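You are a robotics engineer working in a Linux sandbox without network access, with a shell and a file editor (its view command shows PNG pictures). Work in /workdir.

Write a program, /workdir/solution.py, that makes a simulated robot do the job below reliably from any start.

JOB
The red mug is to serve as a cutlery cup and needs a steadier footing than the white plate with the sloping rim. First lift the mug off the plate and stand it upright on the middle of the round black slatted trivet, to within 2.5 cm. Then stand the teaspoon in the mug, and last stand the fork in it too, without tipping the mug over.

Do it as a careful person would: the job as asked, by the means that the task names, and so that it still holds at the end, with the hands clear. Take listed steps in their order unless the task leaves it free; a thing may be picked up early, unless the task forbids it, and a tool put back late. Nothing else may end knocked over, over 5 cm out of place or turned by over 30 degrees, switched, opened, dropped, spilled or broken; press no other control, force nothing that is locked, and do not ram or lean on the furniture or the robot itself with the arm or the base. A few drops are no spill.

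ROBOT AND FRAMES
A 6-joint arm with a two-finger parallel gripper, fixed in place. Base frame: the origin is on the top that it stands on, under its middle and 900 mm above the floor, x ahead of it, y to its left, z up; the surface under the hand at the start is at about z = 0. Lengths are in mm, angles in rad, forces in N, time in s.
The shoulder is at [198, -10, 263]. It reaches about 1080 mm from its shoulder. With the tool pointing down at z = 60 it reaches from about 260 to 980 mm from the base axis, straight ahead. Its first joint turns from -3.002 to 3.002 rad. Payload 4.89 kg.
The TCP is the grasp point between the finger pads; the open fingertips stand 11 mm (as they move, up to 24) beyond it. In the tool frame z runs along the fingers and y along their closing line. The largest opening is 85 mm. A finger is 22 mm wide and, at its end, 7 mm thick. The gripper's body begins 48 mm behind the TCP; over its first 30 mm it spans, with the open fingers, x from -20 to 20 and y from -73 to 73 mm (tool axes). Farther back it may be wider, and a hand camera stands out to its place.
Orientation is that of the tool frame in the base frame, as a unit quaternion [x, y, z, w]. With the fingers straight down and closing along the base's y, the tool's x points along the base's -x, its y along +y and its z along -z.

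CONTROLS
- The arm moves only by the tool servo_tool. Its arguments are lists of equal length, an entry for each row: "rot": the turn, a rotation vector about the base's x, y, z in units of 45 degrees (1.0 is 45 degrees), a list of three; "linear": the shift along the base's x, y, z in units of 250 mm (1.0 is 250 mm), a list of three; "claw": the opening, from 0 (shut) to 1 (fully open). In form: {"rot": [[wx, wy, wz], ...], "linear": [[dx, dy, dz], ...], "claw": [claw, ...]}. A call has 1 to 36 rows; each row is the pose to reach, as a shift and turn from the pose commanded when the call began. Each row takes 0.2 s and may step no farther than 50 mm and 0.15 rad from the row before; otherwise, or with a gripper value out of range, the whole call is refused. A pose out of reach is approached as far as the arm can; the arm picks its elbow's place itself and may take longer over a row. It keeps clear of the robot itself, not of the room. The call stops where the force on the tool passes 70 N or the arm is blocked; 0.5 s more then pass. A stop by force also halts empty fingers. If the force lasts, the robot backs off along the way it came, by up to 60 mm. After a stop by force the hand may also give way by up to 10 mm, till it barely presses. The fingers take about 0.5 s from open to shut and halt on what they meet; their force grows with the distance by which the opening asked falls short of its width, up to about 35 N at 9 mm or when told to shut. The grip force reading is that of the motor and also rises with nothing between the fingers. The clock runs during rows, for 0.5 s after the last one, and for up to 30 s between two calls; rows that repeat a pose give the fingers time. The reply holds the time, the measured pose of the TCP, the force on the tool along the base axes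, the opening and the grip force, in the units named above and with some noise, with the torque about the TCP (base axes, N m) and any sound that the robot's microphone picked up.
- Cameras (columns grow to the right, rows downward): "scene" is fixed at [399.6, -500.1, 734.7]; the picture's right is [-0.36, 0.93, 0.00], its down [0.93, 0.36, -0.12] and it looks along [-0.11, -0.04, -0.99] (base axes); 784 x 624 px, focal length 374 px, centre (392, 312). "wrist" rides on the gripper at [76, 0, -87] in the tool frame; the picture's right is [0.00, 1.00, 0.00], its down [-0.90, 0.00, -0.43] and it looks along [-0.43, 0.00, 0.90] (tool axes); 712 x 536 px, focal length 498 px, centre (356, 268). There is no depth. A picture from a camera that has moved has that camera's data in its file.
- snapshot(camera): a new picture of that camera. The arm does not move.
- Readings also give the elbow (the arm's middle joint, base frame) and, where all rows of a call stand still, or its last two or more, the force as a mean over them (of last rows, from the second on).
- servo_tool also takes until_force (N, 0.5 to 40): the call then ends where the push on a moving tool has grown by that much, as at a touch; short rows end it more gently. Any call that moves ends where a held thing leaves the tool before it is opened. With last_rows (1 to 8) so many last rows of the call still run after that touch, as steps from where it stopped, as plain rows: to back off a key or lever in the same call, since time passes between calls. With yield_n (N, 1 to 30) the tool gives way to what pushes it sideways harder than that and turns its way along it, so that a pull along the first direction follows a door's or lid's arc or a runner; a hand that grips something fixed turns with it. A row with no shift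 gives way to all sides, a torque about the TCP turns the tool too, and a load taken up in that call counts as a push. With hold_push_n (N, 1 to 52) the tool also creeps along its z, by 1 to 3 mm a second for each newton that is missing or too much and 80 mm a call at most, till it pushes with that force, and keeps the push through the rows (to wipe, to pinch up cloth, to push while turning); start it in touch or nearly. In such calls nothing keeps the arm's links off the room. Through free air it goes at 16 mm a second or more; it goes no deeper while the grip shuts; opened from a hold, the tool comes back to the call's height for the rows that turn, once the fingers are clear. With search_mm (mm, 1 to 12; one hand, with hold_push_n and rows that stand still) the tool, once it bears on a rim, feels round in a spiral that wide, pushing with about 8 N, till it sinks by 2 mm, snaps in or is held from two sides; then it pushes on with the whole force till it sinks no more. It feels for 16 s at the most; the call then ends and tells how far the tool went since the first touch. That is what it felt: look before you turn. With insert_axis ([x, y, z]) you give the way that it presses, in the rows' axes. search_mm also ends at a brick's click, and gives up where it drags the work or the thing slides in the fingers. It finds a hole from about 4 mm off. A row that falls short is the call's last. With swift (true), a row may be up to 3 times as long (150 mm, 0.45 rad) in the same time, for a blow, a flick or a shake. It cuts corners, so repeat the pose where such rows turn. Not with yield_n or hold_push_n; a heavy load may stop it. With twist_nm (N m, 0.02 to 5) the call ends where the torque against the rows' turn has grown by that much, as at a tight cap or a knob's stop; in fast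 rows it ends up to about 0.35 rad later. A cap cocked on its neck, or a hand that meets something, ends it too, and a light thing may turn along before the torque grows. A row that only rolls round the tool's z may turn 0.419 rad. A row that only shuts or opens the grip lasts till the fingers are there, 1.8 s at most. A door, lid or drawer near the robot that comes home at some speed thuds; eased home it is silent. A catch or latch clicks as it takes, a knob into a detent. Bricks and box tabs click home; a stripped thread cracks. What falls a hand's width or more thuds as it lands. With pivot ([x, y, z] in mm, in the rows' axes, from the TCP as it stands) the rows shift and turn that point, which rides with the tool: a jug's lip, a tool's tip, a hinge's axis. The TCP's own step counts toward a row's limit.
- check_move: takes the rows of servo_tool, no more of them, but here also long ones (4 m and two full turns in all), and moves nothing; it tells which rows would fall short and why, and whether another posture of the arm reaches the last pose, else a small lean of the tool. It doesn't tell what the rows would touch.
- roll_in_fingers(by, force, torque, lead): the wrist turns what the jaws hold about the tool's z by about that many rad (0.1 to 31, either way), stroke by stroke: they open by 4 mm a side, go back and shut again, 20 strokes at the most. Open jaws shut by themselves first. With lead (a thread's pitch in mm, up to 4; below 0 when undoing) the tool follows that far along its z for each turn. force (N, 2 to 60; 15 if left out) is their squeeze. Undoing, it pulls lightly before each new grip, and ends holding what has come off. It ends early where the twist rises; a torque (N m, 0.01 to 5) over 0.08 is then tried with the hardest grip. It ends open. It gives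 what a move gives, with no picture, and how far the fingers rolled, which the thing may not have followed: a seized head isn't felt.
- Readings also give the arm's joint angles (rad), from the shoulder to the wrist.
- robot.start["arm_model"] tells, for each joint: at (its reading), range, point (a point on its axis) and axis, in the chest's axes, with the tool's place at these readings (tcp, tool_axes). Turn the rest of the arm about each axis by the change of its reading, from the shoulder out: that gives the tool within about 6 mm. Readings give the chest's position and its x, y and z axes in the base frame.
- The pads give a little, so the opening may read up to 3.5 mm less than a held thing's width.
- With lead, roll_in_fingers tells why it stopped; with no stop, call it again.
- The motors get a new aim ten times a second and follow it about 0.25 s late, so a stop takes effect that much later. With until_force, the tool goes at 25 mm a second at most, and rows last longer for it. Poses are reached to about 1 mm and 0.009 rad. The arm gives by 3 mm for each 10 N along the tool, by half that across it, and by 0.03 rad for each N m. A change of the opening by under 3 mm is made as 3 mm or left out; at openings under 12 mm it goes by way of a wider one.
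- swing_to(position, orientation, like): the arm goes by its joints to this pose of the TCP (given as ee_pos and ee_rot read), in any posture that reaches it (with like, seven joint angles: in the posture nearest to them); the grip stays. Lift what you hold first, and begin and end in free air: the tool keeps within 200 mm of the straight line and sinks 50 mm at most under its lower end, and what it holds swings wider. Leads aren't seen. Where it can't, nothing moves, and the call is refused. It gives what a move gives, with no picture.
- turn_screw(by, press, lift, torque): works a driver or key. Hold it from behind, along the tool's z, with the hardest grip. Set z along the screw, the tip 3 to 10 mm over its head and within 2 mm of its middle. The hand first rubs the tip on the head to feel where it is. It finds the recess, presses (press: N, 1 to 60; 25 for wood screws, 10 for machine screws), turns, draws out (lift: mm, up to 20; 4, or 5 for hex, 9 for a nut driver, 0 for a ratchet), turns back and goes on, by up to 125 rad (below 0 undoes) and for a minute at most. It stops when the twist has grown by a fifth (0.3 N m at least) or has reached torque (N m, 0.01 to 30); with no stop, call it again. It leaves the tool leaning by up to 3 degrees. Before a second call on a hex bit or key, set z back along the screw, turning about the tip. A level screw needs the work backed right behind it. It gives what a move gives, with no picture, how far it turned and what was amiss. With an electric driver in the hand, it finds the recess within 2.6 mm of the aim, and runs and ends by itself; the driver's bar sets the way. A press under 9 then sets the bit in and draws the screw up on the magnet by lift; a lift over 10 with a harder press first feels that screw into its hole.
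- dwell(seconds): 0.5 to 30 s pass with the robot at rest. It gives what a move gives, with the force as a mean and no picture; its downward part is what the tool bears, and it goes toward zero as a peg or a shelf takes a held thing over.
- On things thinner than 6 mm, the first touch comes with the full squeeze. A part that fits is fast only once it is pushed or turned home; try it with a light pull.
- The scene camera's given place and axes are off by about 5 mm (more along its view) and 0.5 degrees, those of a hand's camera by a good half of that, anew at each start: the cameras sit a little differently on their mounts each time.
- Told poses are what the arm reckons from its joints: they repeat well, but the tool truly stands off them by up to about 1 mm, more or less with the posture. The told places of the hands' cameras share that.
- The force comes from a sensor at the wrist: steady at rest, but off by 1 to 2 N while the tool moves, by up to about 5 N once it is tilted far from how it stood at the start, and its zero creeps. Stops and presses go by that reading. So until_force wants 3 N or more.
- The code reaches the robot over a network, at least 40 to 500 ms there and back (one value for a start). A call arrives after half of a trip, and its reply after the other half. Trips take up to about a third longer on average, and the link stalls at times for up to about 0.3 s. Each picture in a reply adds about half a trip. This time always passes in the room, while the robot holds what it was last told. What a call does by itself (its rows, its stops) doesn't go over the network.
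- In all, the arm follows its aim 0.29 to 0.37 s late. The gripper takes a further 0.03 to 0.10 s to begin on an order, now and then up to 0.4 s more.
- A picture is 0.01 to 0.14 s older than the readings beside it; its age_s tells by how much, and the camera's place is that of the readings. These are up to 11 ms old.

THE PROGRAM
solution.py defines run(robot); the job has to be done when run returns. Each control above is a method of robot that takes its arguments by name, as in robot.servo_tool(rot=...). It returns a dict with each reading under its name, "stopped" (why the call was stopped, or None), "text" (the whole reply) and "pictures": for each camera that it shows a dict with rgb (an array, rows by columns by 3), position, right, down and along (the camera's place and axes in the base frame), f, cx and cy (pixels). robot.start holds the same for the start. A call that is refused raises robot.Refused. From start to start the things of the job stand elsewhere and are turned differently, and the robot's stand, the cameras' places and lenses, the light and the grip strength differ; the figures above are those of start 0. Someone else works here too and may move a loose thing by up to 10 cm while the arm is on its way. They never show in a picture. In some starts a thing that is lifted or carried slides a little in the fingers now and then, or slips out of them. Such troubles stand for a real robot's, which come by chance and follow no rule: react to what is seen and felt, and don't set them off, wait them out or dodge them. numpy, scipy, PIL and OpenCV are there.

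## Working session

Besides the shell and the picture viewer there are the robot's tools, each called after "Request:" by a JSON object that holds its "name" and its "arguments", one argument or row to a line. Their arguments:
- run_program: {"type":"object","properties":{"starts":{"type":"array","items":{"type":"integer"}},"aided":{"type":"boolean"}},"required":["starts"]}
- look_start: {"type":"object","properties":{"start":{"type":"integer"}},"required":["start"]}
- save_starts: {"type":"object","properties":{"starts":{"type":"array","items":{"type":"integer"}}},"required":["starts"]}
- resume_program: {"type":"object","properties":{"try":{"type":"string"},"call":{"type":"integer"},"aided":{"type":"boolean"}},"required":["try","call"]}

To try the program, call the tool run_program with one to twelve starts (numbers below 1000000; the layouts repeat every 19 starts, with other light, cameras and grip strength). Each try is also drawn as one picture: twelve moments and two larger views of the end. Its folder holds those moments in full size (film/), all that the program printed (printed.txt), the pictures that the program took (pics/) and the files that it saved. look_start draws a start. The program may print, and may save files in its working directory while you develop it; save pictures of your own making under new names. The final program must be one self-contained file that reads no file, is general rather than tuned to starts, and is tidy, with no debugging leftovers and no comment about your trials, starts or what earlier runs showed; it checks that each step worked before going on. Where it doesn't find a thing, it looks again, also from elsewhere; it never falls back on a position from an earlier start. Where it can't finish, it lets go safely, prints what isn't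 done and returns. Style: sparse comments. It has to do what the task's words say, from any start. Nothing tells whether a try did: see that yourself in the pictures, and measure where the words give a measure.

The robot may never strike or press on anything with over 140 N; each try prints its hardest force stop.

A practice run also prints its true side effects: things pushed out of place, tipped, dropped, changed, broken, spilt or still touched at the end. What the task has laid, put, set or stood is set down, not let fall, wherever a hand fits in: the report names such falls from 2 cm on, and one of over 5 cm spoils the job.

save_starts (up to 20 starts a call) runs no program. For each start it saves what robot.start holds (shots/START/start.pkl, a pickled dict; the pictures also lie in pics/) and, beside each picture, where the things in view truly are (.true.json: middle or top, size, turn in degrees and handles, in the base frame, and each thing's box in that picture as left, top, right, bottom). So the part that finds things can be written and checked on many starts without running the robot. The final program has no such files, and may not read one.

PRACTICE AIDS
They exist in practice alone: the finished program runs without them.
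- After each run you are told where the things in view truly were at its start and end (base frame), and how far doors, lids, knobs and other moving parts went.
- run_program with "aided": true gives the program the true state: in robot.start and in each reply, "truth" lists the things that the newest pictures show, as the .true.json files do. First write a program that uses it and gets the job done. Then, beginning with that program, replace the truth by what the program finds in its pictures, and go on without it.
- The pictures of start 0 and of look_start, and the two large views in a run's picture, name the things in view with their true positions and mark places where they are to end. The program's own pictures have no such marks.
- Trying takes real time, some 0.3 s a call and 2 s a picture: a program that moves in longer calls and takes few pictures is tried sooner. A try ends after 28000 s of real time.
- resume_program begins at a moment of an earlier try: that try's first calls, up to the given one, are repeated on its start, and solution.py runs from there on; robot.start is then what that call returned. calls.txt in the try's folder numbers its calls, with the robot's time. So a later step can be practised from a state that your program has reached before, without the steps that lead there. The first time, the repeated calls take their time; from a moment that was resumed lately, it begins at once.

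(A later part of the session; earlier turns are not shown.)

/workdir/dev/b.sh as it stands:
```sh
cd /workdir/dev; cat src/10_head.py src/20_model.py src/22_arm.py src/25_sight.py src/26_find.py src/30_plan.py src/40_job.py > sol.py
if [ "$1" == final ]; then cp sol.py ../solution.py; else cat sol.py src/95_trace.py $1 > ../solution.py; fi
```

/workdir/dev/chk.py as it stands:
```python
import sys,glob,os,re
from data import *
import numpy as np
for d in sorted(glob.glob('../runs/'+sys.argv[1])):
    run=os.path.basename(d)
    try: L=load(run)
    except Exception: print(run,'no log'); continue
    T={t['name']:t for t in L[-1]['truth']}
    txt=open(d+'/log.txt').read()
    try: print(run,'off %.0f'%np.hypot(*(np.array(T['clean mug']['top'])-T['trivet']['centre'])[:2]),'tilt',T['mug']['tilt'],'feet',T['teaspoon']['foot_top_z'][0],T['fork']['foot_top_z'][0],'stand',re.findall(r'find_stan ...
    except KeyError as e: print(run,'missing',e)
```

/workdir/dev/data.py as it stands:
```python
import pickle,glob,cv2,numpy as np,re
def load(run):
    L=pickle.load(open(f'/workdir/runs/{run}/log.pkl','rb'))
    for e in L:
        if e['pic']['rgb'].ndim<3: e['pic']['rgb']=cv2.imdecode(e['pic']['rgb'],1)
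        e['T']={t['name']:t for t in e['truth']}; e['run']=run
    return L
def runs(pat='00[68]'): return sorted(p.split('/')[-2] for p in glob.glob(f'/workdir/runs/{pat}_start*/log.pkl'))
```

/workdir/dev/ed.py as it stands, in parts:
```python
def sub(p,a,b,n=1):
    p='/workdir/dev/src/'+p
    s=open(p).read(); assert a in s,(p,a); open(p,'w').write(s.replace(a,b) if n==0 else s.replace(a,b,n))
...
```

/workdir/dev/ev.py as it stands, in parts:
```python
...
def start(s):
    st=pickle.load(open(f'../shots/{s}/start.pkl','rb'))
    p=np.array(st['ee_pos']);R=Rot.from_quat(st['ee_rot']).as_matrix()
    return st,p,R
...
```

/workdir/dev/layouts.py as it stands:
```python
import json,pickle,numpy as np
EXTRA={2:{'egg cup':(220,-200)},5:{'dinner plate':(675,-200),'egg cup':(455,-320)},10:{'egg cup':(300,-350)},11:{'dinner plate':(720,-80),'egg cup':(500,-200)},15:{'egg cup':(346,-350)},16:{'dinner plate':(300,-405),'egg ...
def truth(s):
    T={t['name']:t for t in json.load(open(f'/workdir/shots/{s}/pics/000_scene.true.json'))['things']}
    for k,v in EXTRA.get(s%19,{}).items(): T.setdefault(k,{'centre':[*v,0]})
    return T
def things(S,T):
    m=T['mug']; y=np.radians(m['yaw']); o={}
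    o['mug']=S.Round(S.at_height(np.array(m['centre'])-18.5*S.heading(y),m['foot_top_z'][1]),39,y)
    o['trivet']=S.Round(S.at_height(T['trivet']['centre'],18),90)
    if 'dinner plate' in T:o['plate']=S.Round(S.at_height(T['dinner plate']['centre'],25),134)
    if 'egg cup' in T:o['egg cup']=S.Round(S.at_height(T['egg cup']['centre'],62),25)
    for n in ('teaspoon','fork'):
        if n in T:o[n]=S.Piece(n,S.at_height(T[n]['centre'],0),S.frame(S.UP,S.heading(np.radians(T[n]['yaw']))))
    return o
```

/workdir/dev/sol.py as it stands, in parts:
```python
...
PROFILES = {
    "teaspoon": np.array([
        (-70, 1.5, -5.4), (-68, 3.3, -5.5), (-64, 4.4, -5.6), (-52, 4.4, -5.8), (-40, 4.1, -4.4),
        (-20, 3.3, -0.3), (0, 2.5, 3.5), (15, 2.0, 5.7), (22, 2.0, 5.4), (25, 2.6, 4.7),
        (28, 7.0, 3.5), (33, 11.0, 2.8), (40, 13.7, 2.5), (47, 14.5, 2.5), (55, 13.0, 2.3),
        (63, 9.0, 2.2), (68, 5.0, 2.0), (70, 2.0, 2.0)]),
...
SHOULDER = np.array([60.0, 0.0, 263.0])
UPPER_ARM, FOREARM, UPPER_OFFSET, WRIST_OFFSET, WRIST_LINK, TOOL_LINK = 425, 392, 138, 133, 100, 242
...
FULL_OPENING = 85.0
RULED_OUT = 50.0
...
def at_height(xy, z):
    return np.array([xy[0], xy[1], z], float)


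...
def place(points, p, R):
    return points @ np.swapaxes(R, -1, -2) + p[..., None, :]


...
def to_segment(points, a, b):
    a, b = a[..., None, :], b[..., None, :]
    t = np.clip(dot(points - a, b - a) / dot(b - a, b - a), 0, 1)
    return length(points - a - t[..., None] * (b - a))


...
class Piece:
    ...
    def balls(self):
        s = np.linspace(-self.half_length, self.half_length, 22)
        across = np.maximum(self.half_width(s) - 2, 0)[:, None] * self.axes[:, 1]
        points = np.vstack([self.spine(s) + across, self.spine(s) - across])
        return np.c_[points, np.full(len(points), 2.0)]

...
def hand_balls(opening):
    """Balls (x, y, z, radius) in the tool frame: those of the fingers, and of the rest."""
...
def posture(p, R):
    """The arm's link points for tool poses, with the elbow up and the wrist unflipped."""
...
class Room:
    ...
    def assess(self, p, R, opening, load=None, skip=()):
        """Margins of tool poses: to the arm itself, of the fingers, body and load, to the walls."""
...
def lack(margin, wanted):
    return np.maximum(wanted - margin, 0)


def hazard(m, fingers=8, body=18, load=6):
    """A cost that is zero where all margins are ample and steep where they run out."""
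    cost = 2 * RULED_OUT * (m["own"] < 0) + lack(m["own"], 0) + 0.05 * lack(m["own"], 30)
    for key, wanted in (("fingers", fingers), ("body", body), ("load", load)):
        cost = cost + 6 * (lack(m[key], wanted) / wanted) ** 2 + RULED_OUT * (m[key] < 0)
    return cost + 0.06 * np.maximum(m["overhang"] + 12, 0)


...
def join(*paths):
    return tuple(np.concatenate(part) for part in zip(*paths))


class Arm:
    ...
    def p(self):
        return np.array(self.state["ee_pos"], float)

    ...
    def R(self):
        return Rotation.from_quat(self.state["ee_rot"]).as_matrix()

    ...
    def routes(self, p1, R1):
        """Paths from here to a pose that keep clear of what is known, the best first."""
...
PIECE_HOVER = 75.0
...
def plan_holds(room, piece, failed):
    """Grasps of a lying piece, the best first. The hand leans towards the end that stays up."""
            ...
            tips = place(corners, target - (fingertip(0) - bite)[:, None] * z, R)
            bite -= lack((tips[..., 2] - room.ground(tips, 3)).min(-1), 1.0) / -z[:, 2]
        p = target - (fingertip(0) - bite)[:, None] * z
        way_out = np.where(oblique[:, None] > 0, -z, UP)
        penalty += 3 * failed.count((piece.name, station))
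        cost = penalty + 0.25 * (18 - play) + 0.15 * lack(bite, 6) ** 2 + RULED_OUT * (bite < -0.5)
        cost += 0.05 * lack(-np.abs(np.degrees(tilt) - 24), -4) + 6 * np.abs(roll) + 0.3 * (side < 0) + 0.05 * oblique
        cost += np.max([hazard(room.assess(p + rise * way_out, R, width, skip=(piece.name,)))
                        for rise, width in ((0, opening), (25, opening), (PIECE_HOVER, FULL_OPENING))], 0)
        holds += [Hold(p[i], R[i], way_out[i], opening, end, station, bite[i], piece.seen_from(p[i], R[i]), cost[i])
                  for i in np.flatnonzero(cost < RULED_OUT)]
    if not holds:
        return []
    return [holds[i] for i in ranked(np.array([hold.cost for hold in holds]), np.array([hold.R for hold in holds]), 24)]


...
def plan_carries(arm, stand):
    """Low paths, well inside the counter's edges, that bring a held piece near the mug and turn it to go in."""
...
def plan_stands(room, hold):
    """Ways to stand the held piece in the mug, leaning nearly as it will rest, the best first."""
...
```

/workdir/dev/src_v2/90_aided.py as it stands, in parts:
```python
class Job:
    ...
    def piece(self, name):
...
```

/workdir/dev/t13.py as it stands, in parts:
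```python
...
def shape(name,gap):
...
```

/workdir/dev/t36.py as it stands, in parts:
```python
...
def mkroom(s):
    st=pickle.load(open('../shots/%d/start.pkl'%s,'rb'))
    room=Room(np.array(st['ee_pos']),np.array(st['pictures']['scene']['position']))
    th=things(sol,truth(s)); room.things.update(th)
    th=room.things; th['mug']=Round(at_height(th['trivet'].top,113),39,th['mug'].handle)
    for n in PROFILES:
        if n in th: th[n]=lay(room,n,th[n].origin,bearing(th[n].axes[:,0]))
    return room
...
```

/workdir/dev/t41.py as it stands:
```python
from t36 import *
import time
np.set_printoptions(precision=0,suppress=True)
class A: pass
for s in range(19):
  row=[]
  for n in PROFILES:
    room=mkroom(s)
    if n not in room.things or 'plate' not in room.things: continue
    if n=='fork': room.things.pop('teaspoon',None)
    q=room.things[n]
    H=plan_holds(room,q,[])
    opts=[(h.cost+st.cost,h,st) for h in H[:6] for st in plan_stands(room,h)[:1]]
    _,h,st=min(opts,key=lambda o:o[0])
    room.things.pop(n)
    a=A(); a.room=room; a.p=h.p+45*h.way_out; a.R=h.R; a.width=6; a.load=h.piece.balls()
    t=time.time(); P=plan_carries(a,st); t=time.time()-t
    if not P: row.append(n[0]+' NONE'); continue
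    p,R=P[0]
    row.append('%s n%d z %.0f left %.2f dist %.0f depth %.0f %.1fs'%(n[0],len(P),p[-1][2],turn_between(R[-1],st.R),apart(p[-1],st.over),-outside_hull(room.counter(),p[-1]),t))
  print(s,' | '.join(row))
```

```bash
cd /workdir/dev; cp sol.py sol_prev.py; python e1.py; ./b.sh; awk 'length>120' sol.py; cat > t46.py <<'EOF'
from t36 import *
import sol_prev as OLD, time
np.set_printoptions(precision=0,suppress=True)
from scipy.spatial.transform import Rotation
class Rb: pass
def mkarm(M,room,p,R,load):
    rb=Rb(); rb.start=dict(ee_pos=p,ee_rot=Rotation.from_matrix(R).as_quat(),gripper_width=6.)
    a=M.Arm(rb,room); a.opening=0; a.load=load; return a
for s in range(19):
  row=[]
  for n in PROFILES:
    room=mkroom(s)
    if n not in room.things or 'plate' not in room.things: continue
    if n=='fork': room.things.pop('teaspoon',None)
    q=room.things[n]
    H=plan_holds(room,q,[])
    opts=[(h.cost+st.cost,h,st) for h in H[:6] for st in plan_stands(room,h)[:1]]
    _,h,st=min(opts,key=lambda o:o[0])
    room.things.pop(n)
    a=mkarm(sol,room,h.p+45*h.way_out,h.R,h.piece.balls())
    P=plan_carries(a,st)
    t=time.time()
    new=[len(a.routes(p[-1],R[-1],st.over,st.R)) for p,R in P]
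    t=time.time()-t
    old=[len(mkarm(OLD,room,p[-1],R[-1],a.load).routes(st.over,st.R)) for p,R in P]
    row.append('%s old %s new %s span %s %.1fs'%(n[0],old,new,np.array([posture(p[-1],R[-1])['span'] for p,R in P]),t))
  print(s,' | '.join(row))
EOF
python t46.py
```

```text
0 t old [12, 12, 11, 14, 14] new [6, 6, 6, 7, 7] span [336. 315. 357. 349. 369.] 0.6s | f old [11, 13, 13, 10, 10] new [4, 4, 4, 4, 4] span [472. 441. 462. 441. 419.] 0.5s
1 t old [30, 30, 12, 12, 28] new [8, 8, 7, 7, 8] span [176. 180. 177. 179. 262.] 0.7s | f old [7, 17, 9, 16, 10] new [5, 5, 6, 5, 6] span [275. 249. 291. 237. 271.] 0.5s
2 t old [7, 7, 18, 17, 25] new [5, 5, 5, 5, 7] span [246. 264. 213. 232. 229.] 0.7s | f old [21, 21, 17, 16, 11] new [6, 6, 5, 5, 6] span [303. 319. 270. 286. 352.] 0.5s
3 t old [8, 11, 11, 12, 8] new [3, 4, 4, 4, 3] span [413. 450. 431. 375. 405.] 0.6s | f old [8, 9, 9, 11, 7] new [3, 4, 4, 4, 3] span [408. 444. 371. 425. 401.] 0.5s
4 t old [9, 11, 10, 10, 8] new [5, 6, 6, 6, 5] span [257. 251. 277. 218. 282.] 0.6s | f old [10, 11, 10, 9, 11] new [6, 4, 4, 4, 4] span [278. 311. 424. 386. 413.] 0.5s
5 t old [12, 11, 12, 11, 12] new [4, 4, 4, 4, 4] span [346. 370. 312. 387. 347.] 0.6s | f old [8, 8, 13, 13, 12] new [5, 5, 7, 7, 4] span [302. 309. 305. 298. 430.] 0.5s
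6 t old [12, 12, 11, 12, 15] new [7, 7, 6, 7, 8] span [196. 197. 255. 255. 242.] 0.6s | f old [8, 8, 11, 8, 10] new [3, 3, 6, 5, 6] span [332. 316. 310. 294. 295.] 0.5s
7 t old [10, 11, 11, 8, 12] new [4, 4, 6, 5, 4] span [353. 354. 331. 339. 358.] 0.6s | f old [9, 10, 9, 10, 11] new [6, 6, 4, 4, 6] span [308. 287. 328. 360. 313.] 0.5s
8 t old [13, 13, 12, 15, 12] new [4, 4, 4, 5, 4] span [493. 625. 508. 535. 452.] 0.7s | f old [11, 12, 11, 12, 11] new [4, 4, 4, 4, 4] span [620. 608. 513. 643. 594.] 0.5s
9 t old [11, 10, 12, 13, 10] new [4, 4, 4, 4, 4] span [406. 445. 437. 390. 381.] 0.7s | f old [9, 9, 7, 7, 12] new [5, 5, 4, 4, 6] span [267. 263. 256. 251. 230.] 0.5s
10 t old [22, 21, 23, 21, 23] new [6, 6, 7, 6, 7] span [225. 247. 245. 199. 227.] 0.8s | f old [16, 17, 20, 20, 20] new [5, 6, 6, 6, 6] span [242. 228. 216. 201. 247.] 0.5s
11 t old [11, 11, 10, 9, 11] new [4, 4, 4, 4, 4] span [520. 569. 498. 586. 547.] 0.7s | f old [7, 7, 7, 11, 10] new [3, 3, 3, 4, 4] span [379. 410. 386. 424. 338.] 0.6s
12 t old [7, 12, 12, 9, 15] new [3, 7, 7, 4, 5] span [362. 291. 306. 323. 348.] 0.7s | f old [7, 7, 9, 9, 7] new [3, 3, 4, 4, 3] span [351. 346. 312. 367. 304.] 0.5s
13 t old [11, 8, 11, 10, 8] new [6, 3, 6, 4, 5] span [278. 315. 277. 313. 260.] 0.7s | f old [8, 7, 6, 8, 8] new [3, 3, 3, 3, 3] span [388. 466. 440. 426. 349.] 0.5s
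14 t old [8, 9, 9, 11, 8] new [3, 4, 4, 4, 3] span [438. 411. 433. 428. 451.] 0.6s | f old [7, 8, 10, 8, 8] new [3, 3, 4, 3, 5] span [334. 376. 368. 410. 294.] 0.5s
15 t old [26, 26, 24, 24, 13] new [7, 7, 7, 7, 4] span [391. 368. 334. 358. 425.] 0.7s | f old [13, 12, 24, 15, 24] new [4, 4, 4, 5, 4] span [441. 480. 454. 494. 485.] 0.5s
16 t old [10, 10, 10, 12, 11] new [6, 6, 6, 6, 6] span [220. 222. 179. 181. 240.] 0.7s | f old [8, 7, 7, 8, 6] new [5, 4, 5, 5, 4] span [263. 265. 295. 223. 227.] 0.5s
17 t old [12, 12, 13, 10, 13] new [4, 4, 4, 4, 4] span [419. 413. 399. 384. 405.] 0.7s | f old [7, 9, 11, 11, 8] new [3, 4, 6, 4, 5] span [338. 356. 315. 339. 301.] 0.5s
18 t old [13, 11, 13, 10, 11] new [7, 4, 4, 4, 4] span [260. 338. 294. 283. 362.] 0.7s | f old [8, 8, 5, 6, 16] new [3, 3, 4, 4, 5] span [345. 341. 288. 291. 465.] 0.5s
```

Request:
{"name": "run_program", "arguments": {
  "starts": [80,84,85,86,87,89],
  "aided": true
}}

```text
start 80: the program ran to its end; ended at 267 s after 123 calls; force stops 0; side effects: none; picture: runs/033_start80/film.png
truly, at the start (base frame, mm): mug middle [52.0, -475.0, 54.0], turned 90.0 degrees; trivet middle [294.0, -574.0, 9.0], turned 103.0 degrees; teaspoon middle [369.0, -324.0, 7.0], turned -86.0 degrees; clean mug top [52.0, -493.0, 13.0], turned 90.0 degrees; fork middle [208.0, -252.0, 11.0], turned 7.0 degrees; dinner plate middle [20.0, -522.0, 13.0], turned 90.0 degrees; egg cup middle [-100.0, -302.0, 31.0], turned 90.0 degrees
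truly, at the end (base frame, mm): mug middle [296.0, -560.0, 66.0], turned 90.0 degrees; trivet middle [294.0, -574.0, 9.0], turned 103.0 degrees; teaspoon middle [292.0, -585.0, 85.0], turned -60.0 degrees; clean mug top [296.0, -578.0, 25.0], turned 90.0 degrees; fork middle [317.0, -593.0, 105.0], turned -49.0 degrees; dinner plate middle [20.0, -522.0, 13.0], turned 90.0 degrees
Setback: the teaspoon is not between the fingers.
Done: the mug stands 3 mm from the trivet's middle, with the teaspoon and the fork in it.

start 84: the program ran to its end; ended at 190 s after 106 calls; force stops 0; side effects: none; picture: runs/033_start84/film.png
truly, at the start (base frame, mm): mug middle [664.0, -161.0, 54.0], turned -180.0 degrees; trivet middle [747.0, 91.0, 9.0], turned -155.0 degrees; teaspoon middle [423.0, 59.0, 7.0], turned 163.0 degrees; clean mug top [682.0, -161.0, 13.0], turned -180.0 degrees; fork middle [388.0, -103.0, 11.0], turned 115.0 degrees
truly, at the end (base frame, mm): mug middle [731.0, 91.0, 66.0], turned 180.0 degrees; trivet middle [747.0, 91.0, 9.0], turned -155.0 degrees; teaspoon middle [751.0, 96.0, 84.0], turned 92.0 degrees; clean mug top [749.0, 91.0, 25.0], turned 180.0 degrees; fork middle [753.0, 65.0, 105.0], turned -65.0 degrees; dinner plate middle [696.0, -180.0, 13.0], turned 180.0 degrees
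Setback: the teaspoon is not between the fingers.
Done: the mug stands 2 mm from the trivet's middle, with the teaspoon and the fork in it.

start 85: the program ran to its end; ended at 204 s after 93 calls; force stops 0; side effects: none; picture: runs/033_start85/film.png
truly, at the start (base frame, mm): mug middle [530.0, -144.0, 54.0], turned -180.0 degrees; trivet middle [661.0, 160.0, 9.0], turned 116.0 degrees; teaspoon middle [412.0, 168.0, 7.0], turned -162.0 degrees; clean mug top [548.0, -144.0, 13.0], turned -180.0 degrees; fork middle [317.0, 26.0, 11.0], turned -12.0 degrees; dinner plate middle [565.0, -130.0, 13.0], turned 180.0 degrees; egg cup middle [345.0, -250.0, 31.0], turned 180.0 degrees
truly, at the end (base frame, mm): mug middle [646.0, 162.0, 66.0], turned 180.0 degrees; trivet middle [661.0, 160.0, 9.0], turned 116.0 degrees; teaspoon middle [663.0, 168.0, 84.0], turned 72.0 degrees; clean mug top [664.0, 162.0, 25.0], turned 180.0 degrees; fork middle [685.0, 175.0, 105.0], turned 42.0 degrees; dinner plate middle [565.0, -130.0, 13.0], turned 180.0 degrees
Done: the mug stands 3 mm from the trivet's middle, with the teaspoon and the fork in it.

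start 86: the program ran to its end; ended at 177 s after 94 calls; force stops 0; side effects: none; picture: runs/033_start86/film.png
truly, at the start (base frame, mm): mug middle [498.0, -255.0, 54.0], turned 180.0 degrees; trivet middle [514.0, 54.0, 9.0], turned -77.0 degrees; teaspoon middle [350.0, 50.0, 7.0], turned -90.0 degrees; clean mug top [516.0, -255.0, 13.0], turned 180.0 degrees; fork middle [267.0, -34.0, 11.0], turned -69.0 degrees
truly, at the end (base frame, mm): mug middle [499.0, 46.0, 66.0], turned -180.0 degrees; trivet middle [514.0, 54.0, 9.0], turned -77.0 degrees; teaspoon middle [520.0, 41.0, 84.0], turned -93.0 degrees; clean mug top [517.0, 47.0, 25.0], turned -180.0 degrees; fork middle [514.0, 72.0, 105.0], turned 80.0 degrees; dinner plate middle [520.0, -230.0, 13.0], turned 180.0 degrees
Done: the mug stands 8 mm from the trivet's middle, with the teaspoon and the fork in it.

start 87: the program ran to its end; ended at 164 s after 93 calls; force stops 0; side effects: none; picture: runs/033_start87/film.png
truly, at the start (base frame, mm): mug middle [668.0, -55.0, 54.0], turned -180.0 degrees; trivet middle [738.0, 211.0, 9.0], turned -55.0 degrees; teaspoon middle [377.0, 245.0, 7.0], turned 123.0 degrees; clean mug top [686.0, -55.0, 13.0], turned -180.0 degrees; fork middle [407.0, 30.0, 11.0], turned -137.0 degrees; egg cup middle [495.0, -200.0, 31.0], turned 180.0 degrees; dinner plate middle [715.0, -80.0, 13.0], turned 180.0 degrees
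truly, at the end (base frame, mm): mug middle [725.0, 201.0, 66.0], turned -179.0 degrees; trivet middle [738.0, 211.0, 9.0], turned -55.0 degrees; teaspoon middle [745.0, 207.0, 84.0], turned 96.0 degrees; clean mug top [743.0, 201.0, 25.0], turned -179.0 degrees; fork middle [754.0, 177.0, 105.0], turned -48.0 degrees; dinner plate middle [715.0, -80.0, 13.0], turned 180.0 degrees
Done: the mug stands 10 mm from the trivet's middle, with the teaspoon and the fork in it.

start 89: the program ran to its end; ended at 347 s after 184 calls; force stops 0; side effects: none; picture: runs/033_start89/film.png
truly, at the start (base frame, mm): mug middle [548.0, -256.0, 54.0], turned -180.0 degrees; trivet middle [734.0, 39.0, 9.0], turned -5.0 degrees; teaspoon middle [378.0, -23.0, 7.0], turned 174.0 degrees; clean mug top [566.0, -256.0, 13.0], turned -180.0 degrees; fork middle [298.0, -225.0, 11.0], turned -82.0 degrees; egg cup middle [364.0, -350.0, 31.0], turned 180.0 degrees; dinner plate middle [584.0, -230.0, 13.0], turned 180.0 degrees
truly, at the end (base frame, mm): mug middle [719.0, 38.0, 66.0], turned -180.0 degrees; trivet middle [734.0, 39.0, 9.0], turned -5.0 degrees; teaspoon middle [739.0, 45.0, 84.0], turned 116.0 degrees; clean mug top [737.0, 38.0, 25.0], turned -180.0 degrees; fork middle [743.0, 13.0, 104.0], turned -65.0 degrees; dinner plate middle [584.0, -230.0, 13.0], turned -180.0 degrees
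Setback: stopped in row 6: the held thing left the tool.
Setback: the arm fell short.
Setback: stopped in row 6: the held thing left the tool.
Setback: stopped in row 13: the held thing left the tool.
Done: the mug stands 3 mm from the trivet's middle, with the teaspoon and the fork in it.
```

```bash
cd /workdir/dev; python chk.py '033*'; for r in 033_start80 033_start84; do echo == $r; grep -B8 -A6 "raise" ../runs/$r/log.txt | cut -c1-170 ; done; echo; grep -B6 -A3 "raise the arm" ../runs/033_start89/log.txt | cut -c1-170;  grep -B6 -A12 "raise stopped in row 13" ../runs/033_start89/log.txt | cut -c1-170
```

```text
033_start80 off 4 tilt 0 feet 23.0 22.0 stand ['0.42', '0.44'] pics 35 cpu 58 rss 245
033_start84 off 2 tilt 0 feet 22.0 22.0 stand ['0.41', '0.45'] pics 30 cpu 47 rss 239
033_start85 off 4 tilt 0 feet 23.0 21.0 stand ['0.51', '0.39'] pics 27 cpu 39 rss 239
033_start86 off 8 tilt 0 feet 23.0 22.0 stand ['0.20', '0.42', '0.48'] pics 28 cpu 37 rss 234
033_start87 off 11 tilt 0 feet 22.0 22.0 stand ['0.37', '0.48'] pics 27 cpu 39 rss 256
033_start89 off 3 tilt 0 feet 22.0 23.0 stand ['0.19', '0.23', '0.17', '0.35', '0.47'] pics 46 cpu 93 rss 249
== 033_start80
  122 pic 22 wrist work/stand_piece/still_lies_about/locate/examine [ 286. -346.  186.]
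  122     find teaspoon 0.45 err [-1.6 -0.1  2. ] face 1.0 tilt 0
  122     examine teaspoon 0.45 err [-1.6 -0.1  2. ] face 1.0 tilt 0
  132     approach end -1 s 12 tilt 20 roll 9 side -1 open 23 bite 5.8 cost 5.0
  132 pic 23 wrist work/stand_piece/take_piece/refit [ 357. -365.   99.]
  132     refit teaspoon 0.38 err [-0.4 -1.   2. ] face 1.0 tilt 0 moved 1.6
  142 pic 24 wrist work/stand_piece/take_piece/refit [ 366. -338.   30.]
  142     refit teaspoon 0.02 err [-10.8  74.8   4.1] face 1.0 tilt 18 moved 7.3
  142   raise the teaspoon is not between the fingers [ 365.8 -338.4   29.7]
  142 ## Setback: the teaspoon is not between the fingers.
  152 pic 25 wrist work/stand_piece/still_lies_about/locate/examine [ 307. -335.  196.]
  152     find teaspoon 0.56 err [-1.2 -0.3  2.9] face 1.0 tilt 18
  152     examine teaspoon 0.56 err [-1.2 -0.3  2.9] face 1.0 tilt 18
  162     approach end -1 s 12 tilt 28 roll 9 side -1 open 23 bite 6.4 cost 2.7
  162 pic 26 wrist work/stand_piece/take_piece/refit [ 287. -397.   95.]
== 033_start84
   56 pic 16 wrist work/stand_piece/still_lies_about/locate/examine [458.  23. 200.]
   56     find teaspoon 0.52 err [-1.4 -0.6  1.9] face 1.0 tilt 0
   56     examine teaspoon 0.52 err [-1.4 -0.6  1.9] face 1.0 tilt 0
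   64     approach end -1 s 12 tilt 20 roll 9 side 1 open 23 bite 5.8 cost 1.1
   64 pic 17 wrist work/stand_piece/take_piece/refit [411.  66. 106.]
   64     refit teaspoon 0.44 err [-1.6 -0.7  1.9] face 1.0 tilt 0 moved 0.3
   72 pic 18 wrist work/stand_piece/take_piece/refit [411.  67.  30.]
   72     refit teaspoon 0.01 err [-77.5  51.8  -4.8] face 1.0 tilt 0 moved 2.6
   72   raise the teaspoon is not between the fingers [411.1  66.8  30.2]
   72 ## Setback: the teaspoon is not between the fingers.
   80 pic 19 wrist work/stand_piece/still_lies_about/locate/examine [417.  63. 206.]
   80     find teaspoon 0.55 err [-1.3 -1.   2.1] face 1.0 tilt 0
   84 pic 20 wrist work/stand_piece/still_lies_about/locate/examine [359. 135. 206.]
   84     find teaspoon 0.56 err [-1.  -1.4  1.9] face 1.0 tilt 0
   84     examine teaspoon 0.56 err [-1.  -1.4  1.9] face 1.0 tilt 0

  117 pic 22 wrist work/stand_piece/take_piece/refit [424. -28. 102.]
  117     refit teaspoon 0.42 err [-2.2  0.2  1.9] face 1.0 tilt 5 moved 0.7
  126   STOP stopped in row 7: the force on the tool changed by as much a [] at [422.8 -28.1  26.3] w 23.1 F [0.7, -0.9, 1.6]
  127 pic 23 wrist work/stand_piece/take_piece/refit [423. -28.  26.]
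  127     refit teaspoon 0.38 err [-1.8  0.   2.1] face 1.0 tilt 5 moved 0.4
  130     close_on teaspoon w 5.9 off [-0.6 -0.2 -0.5] tau 20
  132   raise the arm fell short [422.3 -27.6  57. ]
  132 ## Setback: the arm fell short.
  134   STOP stopped in row 7: the force on the tool changed by as much a [] at [423.8 -27.7  26.7] w 5.9 F [0.5, -1.5, 1.4]
  136     let_go at [423.9 -27.7  26.7] tau 20
  195     refit teaspoon 0.48 err [-0.9 -0.3  2.7] face 1.0 tilt 13 moved 0.9
  204   STOP stopped in row 7: the force on the tool changed by as much a [] at [451.6 -31.9  26.2] w 23.1 F [0.8, -1.7, 1.7]
  205 pic 31 wrist work/stand_piece/take_piece/refit [452. -32.  26.]
  205     refit teaspoon 0.35 err [ 0.7 -0.5  2.9] face 0.9 tilt 13 moved 1.6
  208     close_on teaspoon w 5.9 off [ 0.3  0.  -0.5] tau 20
  219   STOP stopped in row 13: the held thing left the tool; the command [] at [625.6 -27.  100.2] w 0.0 F [0.3, -0.4, 0.3]
  219   raise stopped in row 13: the held thing left the tool [625.6 -27.  100.2]
  219 ## Setback: stopped in row 13: the held thing left the tool.
  226 pic 32 wrist work/stand_piece/seen_in_mug [718.  12. 296.]
  226     find_mug 0.97 err [ 0.5 -1.4  1.4] tilt 0
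  226     find_trivet 0.95 err [ 1.6 -2. ]
  226     find_standing teaspoon 0.19 err [-144.   -14.3  -93.1] face 0.5 tilt 5
  230 pic 33 wrist work/stand_piece/seen_in_mug [704. -23. 286.]
  230     find_mug 0.94 err [ 0.4 -1.7  1. ] tilt 0
  230     find_trivet 0.92 err [ 1.1 -2.9]
  230     find_standing teaspoon 0.23 err [-107.8 -124.    95.9] face 0.4 tilt 5
  234 pic 34 wrist work/stand_piece/seen_in_mug [664.  16. 282.]
  234     find_mug 0.96 err [-0.1 -1.   1.5] tilt 0
  234     find_trivet 0.95 err [ 0.4 -1.4]
```

```bash
cd /workdir/dev; grep -h "## Setback" ../runs/0[23]*/log.txt | sed 's/^ *[0-9]* //; s/row [0-9]*/row N/' | sort | uniq -c | sort -rn; grep -l "fell short" ../runs/*/log.txt; grep -n -A4 -B4 " 13[0-9]\.[0-9] s" ../runs/033_start89/calls.txt | head -30; ls ../runs/033_start89
```

```text
     42 ## Setback: stopped in row N: the held thing left the tool.
     36 ## Setback: the mug is no longer there.
     23 ## Setback: the mug has slid in the fingers.
     20 ## Setback: the mug is nowhere to be seen.
     11 ## Setback: the teaspoon is not between the fingers.
      9 ## Setback: dropped by the harness.
      4 ## Setback: the teaspoon is nowhere to be seen.
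      4 ## Setback: the fork is not between the fingers.
      2 ## Setback: there is no way into the mug for the fork.
      1 ## Setback: the mug slipped out.
      1 ## Setback: the fingers missed the teaspoon.
      1 ## Setback: the arm fell short.
      1 ## Setback: stopped in row N: the force on the tool passed its limit at 70 N (the readings are from after the stop).
      1 ## Setback: DROP mug at [730. 125. 170.].
      1 ## Setback: DROP mug at [687. -45. 150.].
      1 ## Setback: DROP mug at [ 712. -166.  170.].
      1 ## Setback: DROP mug at [ 621. -184.  170.].
      1 ## Setback: DROP mug at [ 614. -118.  170.].
      1 ## Setback: DROP mug at [ 527. -140.  171.].
../runs/033_start89/log.txt
69-69 123.8 s servo_tool
70-70 125.8 s servo_tool
71-71 127.2 s servo_tool
72-72 127.3 s snapshot
73:73 130.0 s servo_tool
74:74 131.8 s servo_tool
75:75 134.2 s servo_tool
76:76 135.6 s servo_tool
77:77 138.0 s servo_tool
78:78 139.5 s servo_tool
79:79 139.8 s check_move
80-80 142.8 s servo_tool
81-81 143.0 s snapshot
82-82 147.6 s check_move
83-83 149.8 s servo_tool
calls.txt
film
film.png
log.pkl
log.txt
pics
printed.txt
solution.py
```

```bash
cd /workdir/dev; cat > ../solution.py <<'EOF'
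def run(robot):
    print(robot.start["stopped"]); print(robot.start["text"][:900])
    r = robot.dwell(seconds=1)
    print(r["ee_pos"], r["gripper_width"], r["force"])
EOF
```

```text
(no output)
```

Request:
{"name": "resume_program", "arguments": {
  "try": "033_start89",
  "call": 74,
  "aided": true
}}

```text
start 89: the program ran to its end; ended at 133 s after 1 calls; force stops 0; side effects: clean teaspoon is still touched; picture: runs/034_start89/film.png
truly, at the start (base frame, mm): mug middle [548.0, -256.0, 54.0], turned -180.0 degrees; trivet middle [734.0, 39.0, 9.0], turned -5.0 degrees; teaspoon middle [378.0, -23.0, 7.0], turned 174.0 degrees; clean mug top [566.0, -256.0, 13.0], turned -180.0 degrees; fork middle [298.0, -225.0, 11.0], turned -82.0 degrees; egg cup middle [364.0, -350.0, 31.0], turned 180.0 degrees; dinner plate middle [584.0, -230.0, 13.0], turned 180.0 degrees
truly, at the end (base frame, mm): mug middle [719.0, 38.0, 66.0], turned -180.0 degrees; trivet middle [734.0, 39.0, 9.0], turned -5.0 degrees; teaspoon middle [435.0, -29.0, 37.0], turned 175.0 degrees; fork middle [298.0, -225.0, 11.0], turned -82.0 degrees; dinner plate middle [584.0, -230.0, 13.0], turned -180.0 degrees
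None
clock: 131.8
ee_pos: [422.3, -27.7, 57.0]
ee_rot: [0.044, 0.984, -0.006, 0.175]
force: [1.2, -1.0, 0.4]
torque: [0.12, 0.18, 0.07]
gripper_width: 5.9
grasp_force: 24.7
joint angles: [-0.574, 0.461, 0.0, 2.777, 3.55, 1.407, -0.459]
elbow: [222.0, -96.9, 644.1]
out of reach, approached as far as the arm can: row 5 (row 5: the arm would meet the robot's body; short by 11.0 mm and 0.0 rad)
joints allow a turn about the tool's z of: [3.491, -2.443]
chest position: [0.0, 0.1, 263.0]
chest axes: [[1.0, 0.0, 0.0], [0.0, 1.0, 0.0], [0.0, 0.0, 1.0]]
[422.4, -27.8, 56.9] 5.9 [1.0, -1.3, 0.4]
```

```bash
cd /workdir/dev; cat > ../solution.py <<'EOF'
def run(robot):
    for claw in (1, 23/85, 0):
        for top in (45, 75, 120):
            r = robot.check_move(rot=[[0,0,0]]*8, linear=[[0,0,top*(i+1)/8/250] for i in range(8)], claw=[claw]*8)
            print(claw, top, r["text"][:200].replace("\n"," "))
EOF
```

```text
(no output)
```

Request:
{"name": "resume_program", "arguments": {
  "try": "033_start89",
  "call": 71,
  "aided": true
}}

```text
start 89: the program ran to its end; ended at 128 s after 9 calls; force stops 0; side effects: none; picture: runs/035_start89/film.png
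truly, at the start (base frame, mm): mug middle [548.0, -256.0, 54.0], turned -180.0 degrees; trivet middle [734.0, 39.0, 9.0], turned -5.0 degrees; teaspoon middle [378.0, -23.0, 7.0], turned 174.0 degrees; clean mug top [566.0, -256.0, 13.0], turned -180.0 degrees; fork middle [298.0, -225.0, 11.0], turned -82.0 degrees; egg cup middle [364.0, -350.0, 31.0], turned 180.0 degrees; dinner plate middle [584.0, -230.0, 13.0], turned 180.0 degrees
truly, at the end (base frame, mm): mug middle [719.0, 38.0, 66.0], turned -180.0 degrees; trivet middle [734.0, 39.0, 9.0], turned -5.0 degrees; teaspoon middle [435.0, -29.0, 7.0], turned 175.0 degrees; dinner plate middle [584.0, -230.0, 13.0], turned -180.0 degrees
1 45 would fall short: row 7, 8 (row 7: the arm would meet the robot's body; short by 7.0 mm and 0.0 rad; no clear posture reaches the last pose from here; it does with the tool turned by [-0.244, 0.017, -
1 75 would fall short: row 4, 5, 6, 7, 8 (row 4: the arm would meet the robot's body; short by 6.0 mm and 0.0 rad; another posture of the arm reaches the last pose)
1 120 would fall short: row 3, 4, 5, 6, 7, 8 (row 3: the arm would meet the robot's body; short by 12.0 mm and 0.0 rad; another posture of the arm reaches the last pose)
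0.27058823529411763 45 would fall short: row 7, 8 (row 7: the arm would meet the robot's body; short by 7.0 mm and 0.0 rad; no clear posture reaches the last pose from here; it does with the tool turned by [-0.244, 0.017, -
0.27058823529411763 75 would fall short: row 4, 5, 6, 7, 8 (row 4: the arm would meet the robot's body; short by 6.0 mm and 0.0 rad; another posture of the arm reaches the last pose)
0.27058823529411763 120 would fall short: row 3, 4, 5, 6, 7, 8 (row 3: the arm would meet the robot's body; short by 12.0 mm and 0.0 rad; another posture of the arm reaches the last pose)
0 45 would fall short: row 7, 8 (row 7: the arm would meet the robot's body; short by 7.0 mm and 0.0 rad; no clear posture reaches the last pose from here; it does with the tool turned by [-0.244, 0.017, -
0 75 would fall short: row 4, 5, 6, 7, 8 (row 4: the arm would meet the robot's body; short by 6.0 mm and 0.0 rad; another posture of the arm reaches the last pose)
0 120 would fall short: row 3, 4, 5, 6, 7, 8 (row 3: the arm would meet the robot's body; short by 12.0 mm and 0.0 rad; another posture of the arm reaches the last pose)
```

```bash
cd /workdir/dev; ./b.sh; cat > t47.py <<'EOF'
from t36 import *
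np.set_printoptions(precision=1,suppress=True,linewidth=200)
room=mkroom(89%19)
R=Rotation.from_quat([0.044, 0.984, -0.006, 0.175]).as_matrix()
z=np.arange(26,130,8.)
p=np.c_[0*z+422.3,0*z-27.7,z]; Rs=np.tile(R,(len(z),1,1))
m=room.assess(p,Rs,23)
print(z); print(m['own']); a=posture(p,Rs); print(a['span'])
fingers, body = hand_balls(23)
arm=a; w1,left=arm["w1"],arm["left"]
hand = place(body[:, :3], p, Rs)
links = np.stack([arm["w2"], arm["w2"] - 25 * arm["link"], arm["w2"] + 25 * left, w1, w1 - 20 * left, w1 + 60 * left,*(w1 + t * (arm["elbow"] - w1) for t in (0.2, 0.4, 0.6))], -2)
points = np.concatenate([hand, links], -2); radii = np.r_[body[:, 3], np.full(links.shape[-2], 43.0)]
shoulder = SHOULDER + UPPER_OFFSET * left; outer = slice(len(body) + 3)
for n,v in (('upper',(to_segment(points, shoulder, arm["elbow"] + UPPER_OFFSET * left) - radii)[..., outer] - 78),('sh',(to_segment(points, SHOULDER, shoulder + 20 * left) - radii)[..., outer] - 84),('fore',(to_segment(hand, w1, arm["elbow"]) - body[:, 3]) - 60),('base',(to_segment(points, at_height(SHOULDER, 0), SHOULDER) - radii) - 98)):
    print(n,v.min(-1),v.argmin(-1)-len(body))
EOF
python t47.py
```

```text
[ 26.  34.  42.  50.  58.  66.  74.  82.  90.  98. 106. 114. 122.]
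[ 4.6  2.7  1.2  0.1 -0.6 -0.8 -1.1 -1.3 -1.1 -0.4  0.7  2.3  4.2]
[156.6 154.7 153.2 152.1 151.4 151.2 151.4 152.  153.  154.4 156.2 158.4 161. ]
upper [ 9.4  6.6  4.3  2.3  0.7 -0.4 -1.1 -1.3 -1.1 -0.4  0.7  2.3  4.2] [1 1 1 1 1 1 1 1 1 1 1 1 1]
sh [9.3 6.6 4.5 2.7 1.5 0.7 0.4 0.6 1.4 2.6 4.3 6.5 9. ] [1 1 1 1 1 1 1 1 1 1 1 1 1]
fore [44.  45.7 47.4 49.1 50.9 52.7 54.4 56.  57.6 59.  60.3 61.4 62.3] [-1 -1 -1 -1 -1 -1 -1 -1 -1 -1 -1 -1 -1]
base [10.2 10.2 10.2 10.2 10.2 10.2 10.4 11.  12.  13.4 15.2 17.4 20. ] [3 3 3 3 3 3 3 3 3 3 3 3 3]
```

```bash
cd /workdir/dev; cat > e1.py <<'EOF'
from ed import *
sub('30_plan.py','''for rise, width in ((0, opening), (25, opening), (PIECE_HOVER, FULL_OPENING))], 0)''','''for rise, width in zip(np.linspace(0, PIECE_HOVER, 4), [opening] * 3 + [FULL_OPENING])], 0)''')
sub('22_arm.py','''cost = 2 * RULED_OUT * (m["own"] < 0) + lack(m["own"], 0) + 0.05 * lack(m["own"], 30)''','''cost = 2 * RULED_OUT * (m["own"] < 0) + 0.5 * lack(m["own"], 5) + 0.05 * lack(m["own"], 30)''')
EOF
python e1.py; ./b.sh; awk 'length>120' sol.py; python t41.py; python t36.py 5 | tail -30
```

```text
0 t n5 z 111 left 0.00 dist 188 depth 193 1.2s | f n5 z 123 left 0.12 dist 146 depth 192 0.8s
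1 t n5 z 133 left 0.02 dist 250 depth 221 1.2s | f n5 z 139 left 0.00 dist 102 depth 164 0.8s
2 t n5 z 111 left 0.00 dist 148 depth 139 1.2s | f n5 z 148 left 0.22 dist 190 depth 175 0.8s
3 t n5 z 100 left 0.00 dist 132 depth 158 1.3s | f n5 z 118 left 0.00 dist 134 depth 158 0.8s
4 t n5 z 103 left 0.18 dist 150 depth 162 1.3s | f n5 z 146 left 0.00 dist 136 depth 90 0.8s
5 t n5 z 104 left 0.00 dist 132 depth 182 1.3s | f n5 z 123 left 0.00 dist 146 depth 124 0.8s
6 t n5 z 109 left 0.00 dist 190 depth 204 1.2s | f n5 z 137 left 0.00 dist 102 depth 164 0.8s
7 t n5 z 120 left 0.00 dist 95 depth 167 1.2s | f n5 z 137 left 0.00 dist 102 depth 167 0.8s
8 t n5 z 128 left 0.00 dist 186 depth 210 1.3s | f n5 z 118 left 0.44 dist 131 depth 164 0.8s
9 t n5 z 100 left 0.00 dist 148 depth 168 1.2s | f n5 z 123 left 0.00 dist 142 depth 168 0.8s
10 t n5 z 120 left 0.00 dist 101 depth 164 1.2s | f n5 z 139 left 0.16 dist 102 depth 164 0.9s
11 t n5 z 100 left 0.00 dist 144 depth 192 1.2s | f n5 z 118 left 0.00 dist 150 depth 182 0.8s
12 t n5 z 111 left 0.10 dist 151 depth 124 1.2s | f n5 z 123 left 0.00 dist 142 depth 155 0.8s
13 t n5 z 111 left 0.10 dist 191 depth 175 1.3s | f n5 z 119 left 0.00 dist 134 depth 155 0.8s
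14 t n5 z 119 left 0.00 dist 101 depth 143 1.3s | f n5 z 123 left 0.00 dist 137 depth 155 0.8s
15 t n5 z 129 left 0.09 dist 101 depth 164 1.3s | f n5 z 144 left 0.00 dist 161 depth 139 0.9s
16 t n5 z 100 left 0.00 dist 154 depth 182 1.3s | f n5 z 121 left 0.00 dist 142 depth 182 0.9s
17 t n5 z 100 left 0.03 dist 148 depth 182 1.3s | f n5 z 137 left 0.00 dist 102 depth 164 0.8s
18 t n5 z 125 left 0.00 dist 194 depth 175 1.3s | f n5 z 126 left 0.02 dist 143 depth 124 0.8s
2 fork [177.   0.   7.] ped 17 NONE 0
4 fork [ 141. -264.    7.] ped 30 st 6 bite 2.3 cost 9.0
4 fork [ 140. -249.    7.] ped 18 st 6 bite 0.7 cost 16.1/workdir/dev/t41.py:20: DeprecationWarning: Conversion of an array with ndim > 0 to a scalar is deprecated, and will error in future. Ensure you extract a single element from your array before performing this operation. (Deprecated NumPy 1.25.)
  row.append('%s n%d z %.0f left %.2f dist %.0f depth %.0f %.1fs'%(n[0],len(P),p[-1][2],turn_between(R[-1],st.R),apart(p[-1],st.over),-outside_hull(room.counter(),p[-1]),t))
```

Request:
{"name": "run_program", "arguments": {
  "starts": [89,90,91,92,93,94],
  "aided": true
}}

```text
start 89: the program ran to its end; ended at 278 s after 143 calls; force stops 0; side effects: none; picture: runs/036_start89/film.png
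truly, at the start (base frame, mm): mug middle [548.0, -256.0, 54.0], turned -180.0 degrees; trivet middle [734.0, 39.0, 9.0], turned -5.0 degrees; teaspoon middle [378.0, -23.0, 7.0], turned 174.0 degrees; clean mug top [566.0, -256.0, 13.0], turned -180.0 degrees; fork middle [298.0, -225.0, 11.0], turned -82.0 degrees; egg cup middle [364.0, -350.0, 31.0], turned 180.0 degrees; dinner plate middle [584.0, -230.0, 13.0], turned 180.0 degrees
truly, at the end (base frame, mm): mug middle [721.0, 37.0, 66.0], turned 180.0 degrees; trivet middle [734.0, 39.0, 9.0], turned -5.0 degrees; teaspoon middle [757.0, 40.0, 86.0], turned 164.0 degrees; clean mug top [739.0, 37.0, 25.0], turned 180.0 degrees; fork middle [752.0, 58.0, 104.0], turned 50.0 degrees; dinner plate middle [584.0, -230.0, 13.0], turned -180.0 degrees
Setback: the teaspoon is not between the fingers.
Setback: stopped in row 6: the held thing left the tool.
Done: the mug stands 4 mm from the trivet's middle, with the teaspoon and the fork in it.

start 90: the program ran to its end; ended at 197 s after 91 calls; force stops 0; side effects: none; picture: runs/036_start90/film.png
truly, at the start (base frame, mm): mug middle [560.0, -200.0, 54.0], turned -180.0 degrees; trivet middle [702.0, 99.0, 9.0], turned 124.0 degrees; teaspoon middle [374.0, 68.0, 7.0], turned -97.0 degrees; clean mug top [578.0, -200.0, 13.0], turned -180.0 degrees; fork middle [256.0, -169.0, 11.0], turned -63.0 degrees; dinner plate middle [572.0, -180.0, 13.0], turned 180.0 degrees; egg cup middle [352.0, -300.0, 31.0], turned 180.0 degrees
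truly, at the end (base frame, mm): mug middle [688.0, 100.0, 66.0], turned -180.0 degrees; trivet middle [702.0, 99.0, 9.0], turned 124.0 degrees; teaspoon middle [713.0, 101.0, 84.0], turned -34.0 degrees; clean mug top [705.0, 100.0, 25.0], turned -180.0 degrees; fork middle [717.0, 77.0, 105.0], turned -41.0 degrees; dinner plate middle [572.0, -180.0, 13.0], turned -180.0 degrees
Done: the mug stands 4 mm from the trivet's middle, with the teaspoon and the fork in it.

start 91: the program ran to its end; ended at 168 s after 94 calls; force stops 0; side effects: none; picture: runs/036_start91/film.png
truly, at the start (base frame, mm): mug middle [545.0, -250.0, 54.0], turned 180.0 degrees; trivet middle [510.0, 67.0, 9.0], turned -80.0 degrees; teaspoon middle [350.0, -131.0, 7.0], turned 115.0 degrees; clean mug top [563.0, -250.0, 13.0], turned 180.0 degrees; fork middle [297.0, -292.0, 11.0], turned -179.0 degrees; dinner plate middle [566.0, -230.0, 13.0], turned 180.0 degrees; egg cup middle [346.0, -350.0, 31.0], turned 180.0 degrees
truly, at the end (base frame, mm): mug middle [496.0, 60.0, 66.0], turned -180.0 degrees; trivet middle [510.0, 67.0, 9.0], turned -80.0 degrees; teaspoon middle [524.0, 57.0, 83.0], turned 127.0 degrees; clean mug top [513.0, 61.0, 25.0], turned -180.0 degrees; fork middle [497.0, 81.0, 104.0], turned 119.0 degrees; dinner plate middle [566.0, -230.0, 13.0], turned 180.0 degrees
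Done: the mug stands 7 mm from the trivet's middle, with the teaspoon and the fork in it.

start 92: the program ran to its end; ended at 219 s after 95 calls; force stops 0; side effects: none; picture: runs/036_start92/film.png
truly, at the start (base frame, mm): mug middle [266.0, -440.0, 54.0], turned 136.0 degrees; trivet middle [567.0, -318.0, 9.0], turned -129.0 degrees; teaspoon middle [339.0, -71.0, 7.0], turned -23.0 degrees; clean mug top [279.0, -453.0, 13.0], turned 136.0 degrees; fork middle [233.0, -233.0, 11.0], turned -135.0 degrees; dinner plate middle [304.0, -417.0, 13.0], turned 135.0 degrees
truly, at the end (base frame, mm): mug middle [557.0, -309.0, 66.0], turned 136.0 degrees; trivet middle [567.0, -318.0, 9.0], turned -128.0 degrees; teaspoon middle [574.0, -325.0, 84.0], turned -14.0 degrees; clean mug top [570.0, -321.0, 25.0], turned 136.0 degrees; fork middle [596.0, -317.0, 105.0], turned -5.0 degrees; dinner plate middle [304.0, -417.0, 13.0], turned 135.0 degrees
Done: the mug stands 4 mm from the trivet's middle, with the teaspoon and the fork in it.

start 93: the program ran to its end; ended at 201 s after 108 calls; force stops 0; side effects: none; picture: runs/036_start93/film.png
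truly, at the start (base frame, mm): mug middle [659.0, -208.0, 54.0], turned -180.0 degrees; trivet middle [641.0, 69.0, 9.0], turned -83.0 degrees; teaspoon middle [423.0, 60.0, 7.0], turned 92.0 degrees; clean mug top [677.0, -208.0, 13.0], turned -180.0 degrees; fork middle [305.0, -156.0, 11.0], turned -110.0 degrees; dinner plate middle [676.0, -180.0, 13.0], turned 180.0 degrees; egg cup middle [456.0, -300.0, 31.0], turned 180.0 degrees
truly, at the end (base frame, mm): mug middle [624.0, 69.0, 66.0], turned 180.0 degrees; trivet middle [641.0, 69.0, 9.0], turned -83.0 degrees; teaspoon middle [645.0, 74.0, 84.0], turned 92.0 degrees; clean mug top [642.0, 69.0, 25.0], turned 180.0 degrees; fork middle [634.0, 94.0, 105.0], turned 95.0 degrees; dinner plate middle [676.0, -180.0, 13.0], turned -180.0 degrees
Setback: the mug has slid in the fingers.
Done: the mug stands 1 mm from the trivet's middle, with the teaspoon and the fork in it.

start 94: the program ran to its end; ended at 211 s after 119 calls; force stops 0; side effects: none; picture: runs/036_start94/film.png
truly, at the start (base frame, mm): mug middle [42.0, -484.0, 54.0], turned 90.0 degrees; trivet middle [298.0, -616.0, 9.0], turned 89.0 degrees; teaspoon middle [265.0, -291.0, 7.0], turned -125.0 degrees; fork middle [50.0, -269.0, 11.0], turned -15.0 degrees; dinner plate middle [20.0, -482.0, 13.0], turned 90.0 degrees; egg cup middle [-100.0, -262.0, 31.0], turned 90.0 degrees
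truly, at the end (base frame, mm): mug middle [298.0, -600.0, 66.0], turned 90.0 degrees; trivet middle [298.0, -616.0, 9.0], turned 89.0 degrees; teaspoon middle [290.0, -626.0, 85.0], turned -76.0 degrees; clean mug top [298.0, -618.0, 25.0], turned 90.0 degrees; fork middle [318.0, -635.0, 106.0], turned -55.0 degrees; dinner plate middle [20.0, -482.0, 13.0], turned 90.0 degrees
Setback: the mug has slid in the fingers.
Done: the mug stands 2 mm from the trivet's middle, with the teaspoon and the fork in it.
```

```bash
cd /workdir/dev; python chk.py '036*'; ./b.sh final; python - <<'EOF'
import ast,re,collections
src=open('/workdir/solution.py').read()
tree=ast.parse(src)
words=collections.Counter(re.findall(r'[A-Za-z_]\w*',src))
for n in ast.walk(tree):
    if isinstance(n,(ast.FunctionDef,ast.ClassDef)) and words[n.name]<2: print('unused def',n.name)
    if isinstance(n,ast.FunctionDef):
        st={x.id for x in ast.walk(n) if isinstance(x,ast.Name) and isinstance(x.ctx,ast.Store)}|{a.arg for a in n.args.args}
        ld={x.id for x in ast.walk(n) if isinstance(x,ast.Name) and isinstance(x.ctx,ast.Load)}
        u=st-ld-{'_','self'}
        if u: print('unused local',n.name,u)
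for n in tree.body:
    if isinstance(n,ast.Assign):
        for x in ast.walk(n.targets[0]):
            if isinstance(x,ast.Name) and words[x.id]<2: print('unused const',x.id)
    if isinstance(n,(ast.Import,ast.ImportFrom)):
        for a in n.names:
            if words[a.asname or a.name]<2: print('unused import',a.name)
attrs=collections.Counter((x.attr,type(x.ctx).__name__) for x in ast.walk(tree) if isinstance(x,ast.Attribute))
print('store-only attrs',[a for a,c in attrs if c=='Store' and (a,'Load') not in attrs])
print(len(src.splitlines()))
EOF
grep -nE "open\(|truth|pickle|debug|trial|start [0-9]|TODO" ../solution.py; grep -n "#" ../solution.py | grep -v -- "-----"; grep -n "print(" ../solution.py
```

```text
036_start89 off 5 tilt 0 feet 20.0 22.0 stand ['0.43', '0.55'] pics 40 cpu 69 rss 251
036_start90 off 3 tilt 0 feet 22.0 22.0 stand ['0.33', '0.62'] pics 27 cpu 38 rss 234
036_start91 off 7 tilt 0 feet 20.0 23.0 stand ['0.46', '0.48'] pics 28 cpu 40 rss 235
036_start92 off 4 tilt 0 feet 23.0 22.0 stand ['0.41', '0.46'] pics 28 cpu 43 rss 240
036_start93 off 1 tilt 0 feet 22.0 22.0 stand ['0.28', '0.47'] pics 31 cpu 47 rss 238
036_start94 off 2 tilt 0 feet 24.0 21.0 stand ['0.42', '0.43'] pics 32 cpu 46 rss 240
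store-only attrs []
1660
752:    trials = grid(*[np.arange(-7, 7.1, 0.7)] * 3).T
753:    return climb(score, trials[np.argmax(score(trials))], [0.3] * 3)
877:    trials = near[:2] + grid(*[np.arange(-60, 61, 2)] * 2).T
878:    xy, quality = climb(score, trials[np.argmax(score(trials))], (0.7, 0.7), 1)
917:    def rate(trials, blur):
918:        origins, axes = pose(*trials.T)
973:    trials = grid(all_round(3), np.radians(np.arange(-60, 61, 10)), (18, 24, 30), [0]).T
976:        origins, axes = pose(*way, *trials.T)
979:        for sector in np.array_split(np.arange(len(trials)), 20):
981:            seeds.append((rough[best], partial(pose, *way), trials[best]))
25:# Rows: place along the piece (handle to head), half width, and how far its edge stands out on the face's side.
38:# The rolls about its length at which a piece can lie: face up, face down, on either edge.
314:        # Walls are flat, so whatever lies between places in the room is in the room too.
990:# Where a piece may be held: the end that is to go down (1: head), the place along it, and a cost.
1075:        # The piece crosses the pads just inside their lower corners, and these just clear the ground.
1142:        # Brushing past what is in the mug already is allowed, at a price.
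1150:# Scores from which a fit is believed.
1296:                # Several views together tell more, and tell how a piece is rolled.
1402:        # A trivet that juts over the counter's edge may rock unless it is loaded a little inboard.
1463:        # The held mug hides much of the trivet, so only a clear shift of it counts.
1519:            print(f"The {name} was let go inside the mug and lies nowhere else, but does not show clearly.")
1642:                print(f"Setback: {mishap}.")
1655:        print(f"Not done: {'; '.join(text for text, _ in job.open_steps())}.")
1657:        print("Not done: the mug holds the teaspoon and the fork, but is off the middle of the trivet.")
1660:        print(f"Done: the mug stands {offset:.0f} mm from the trivet's middle, with the teaspoon and the fork in it.")
```

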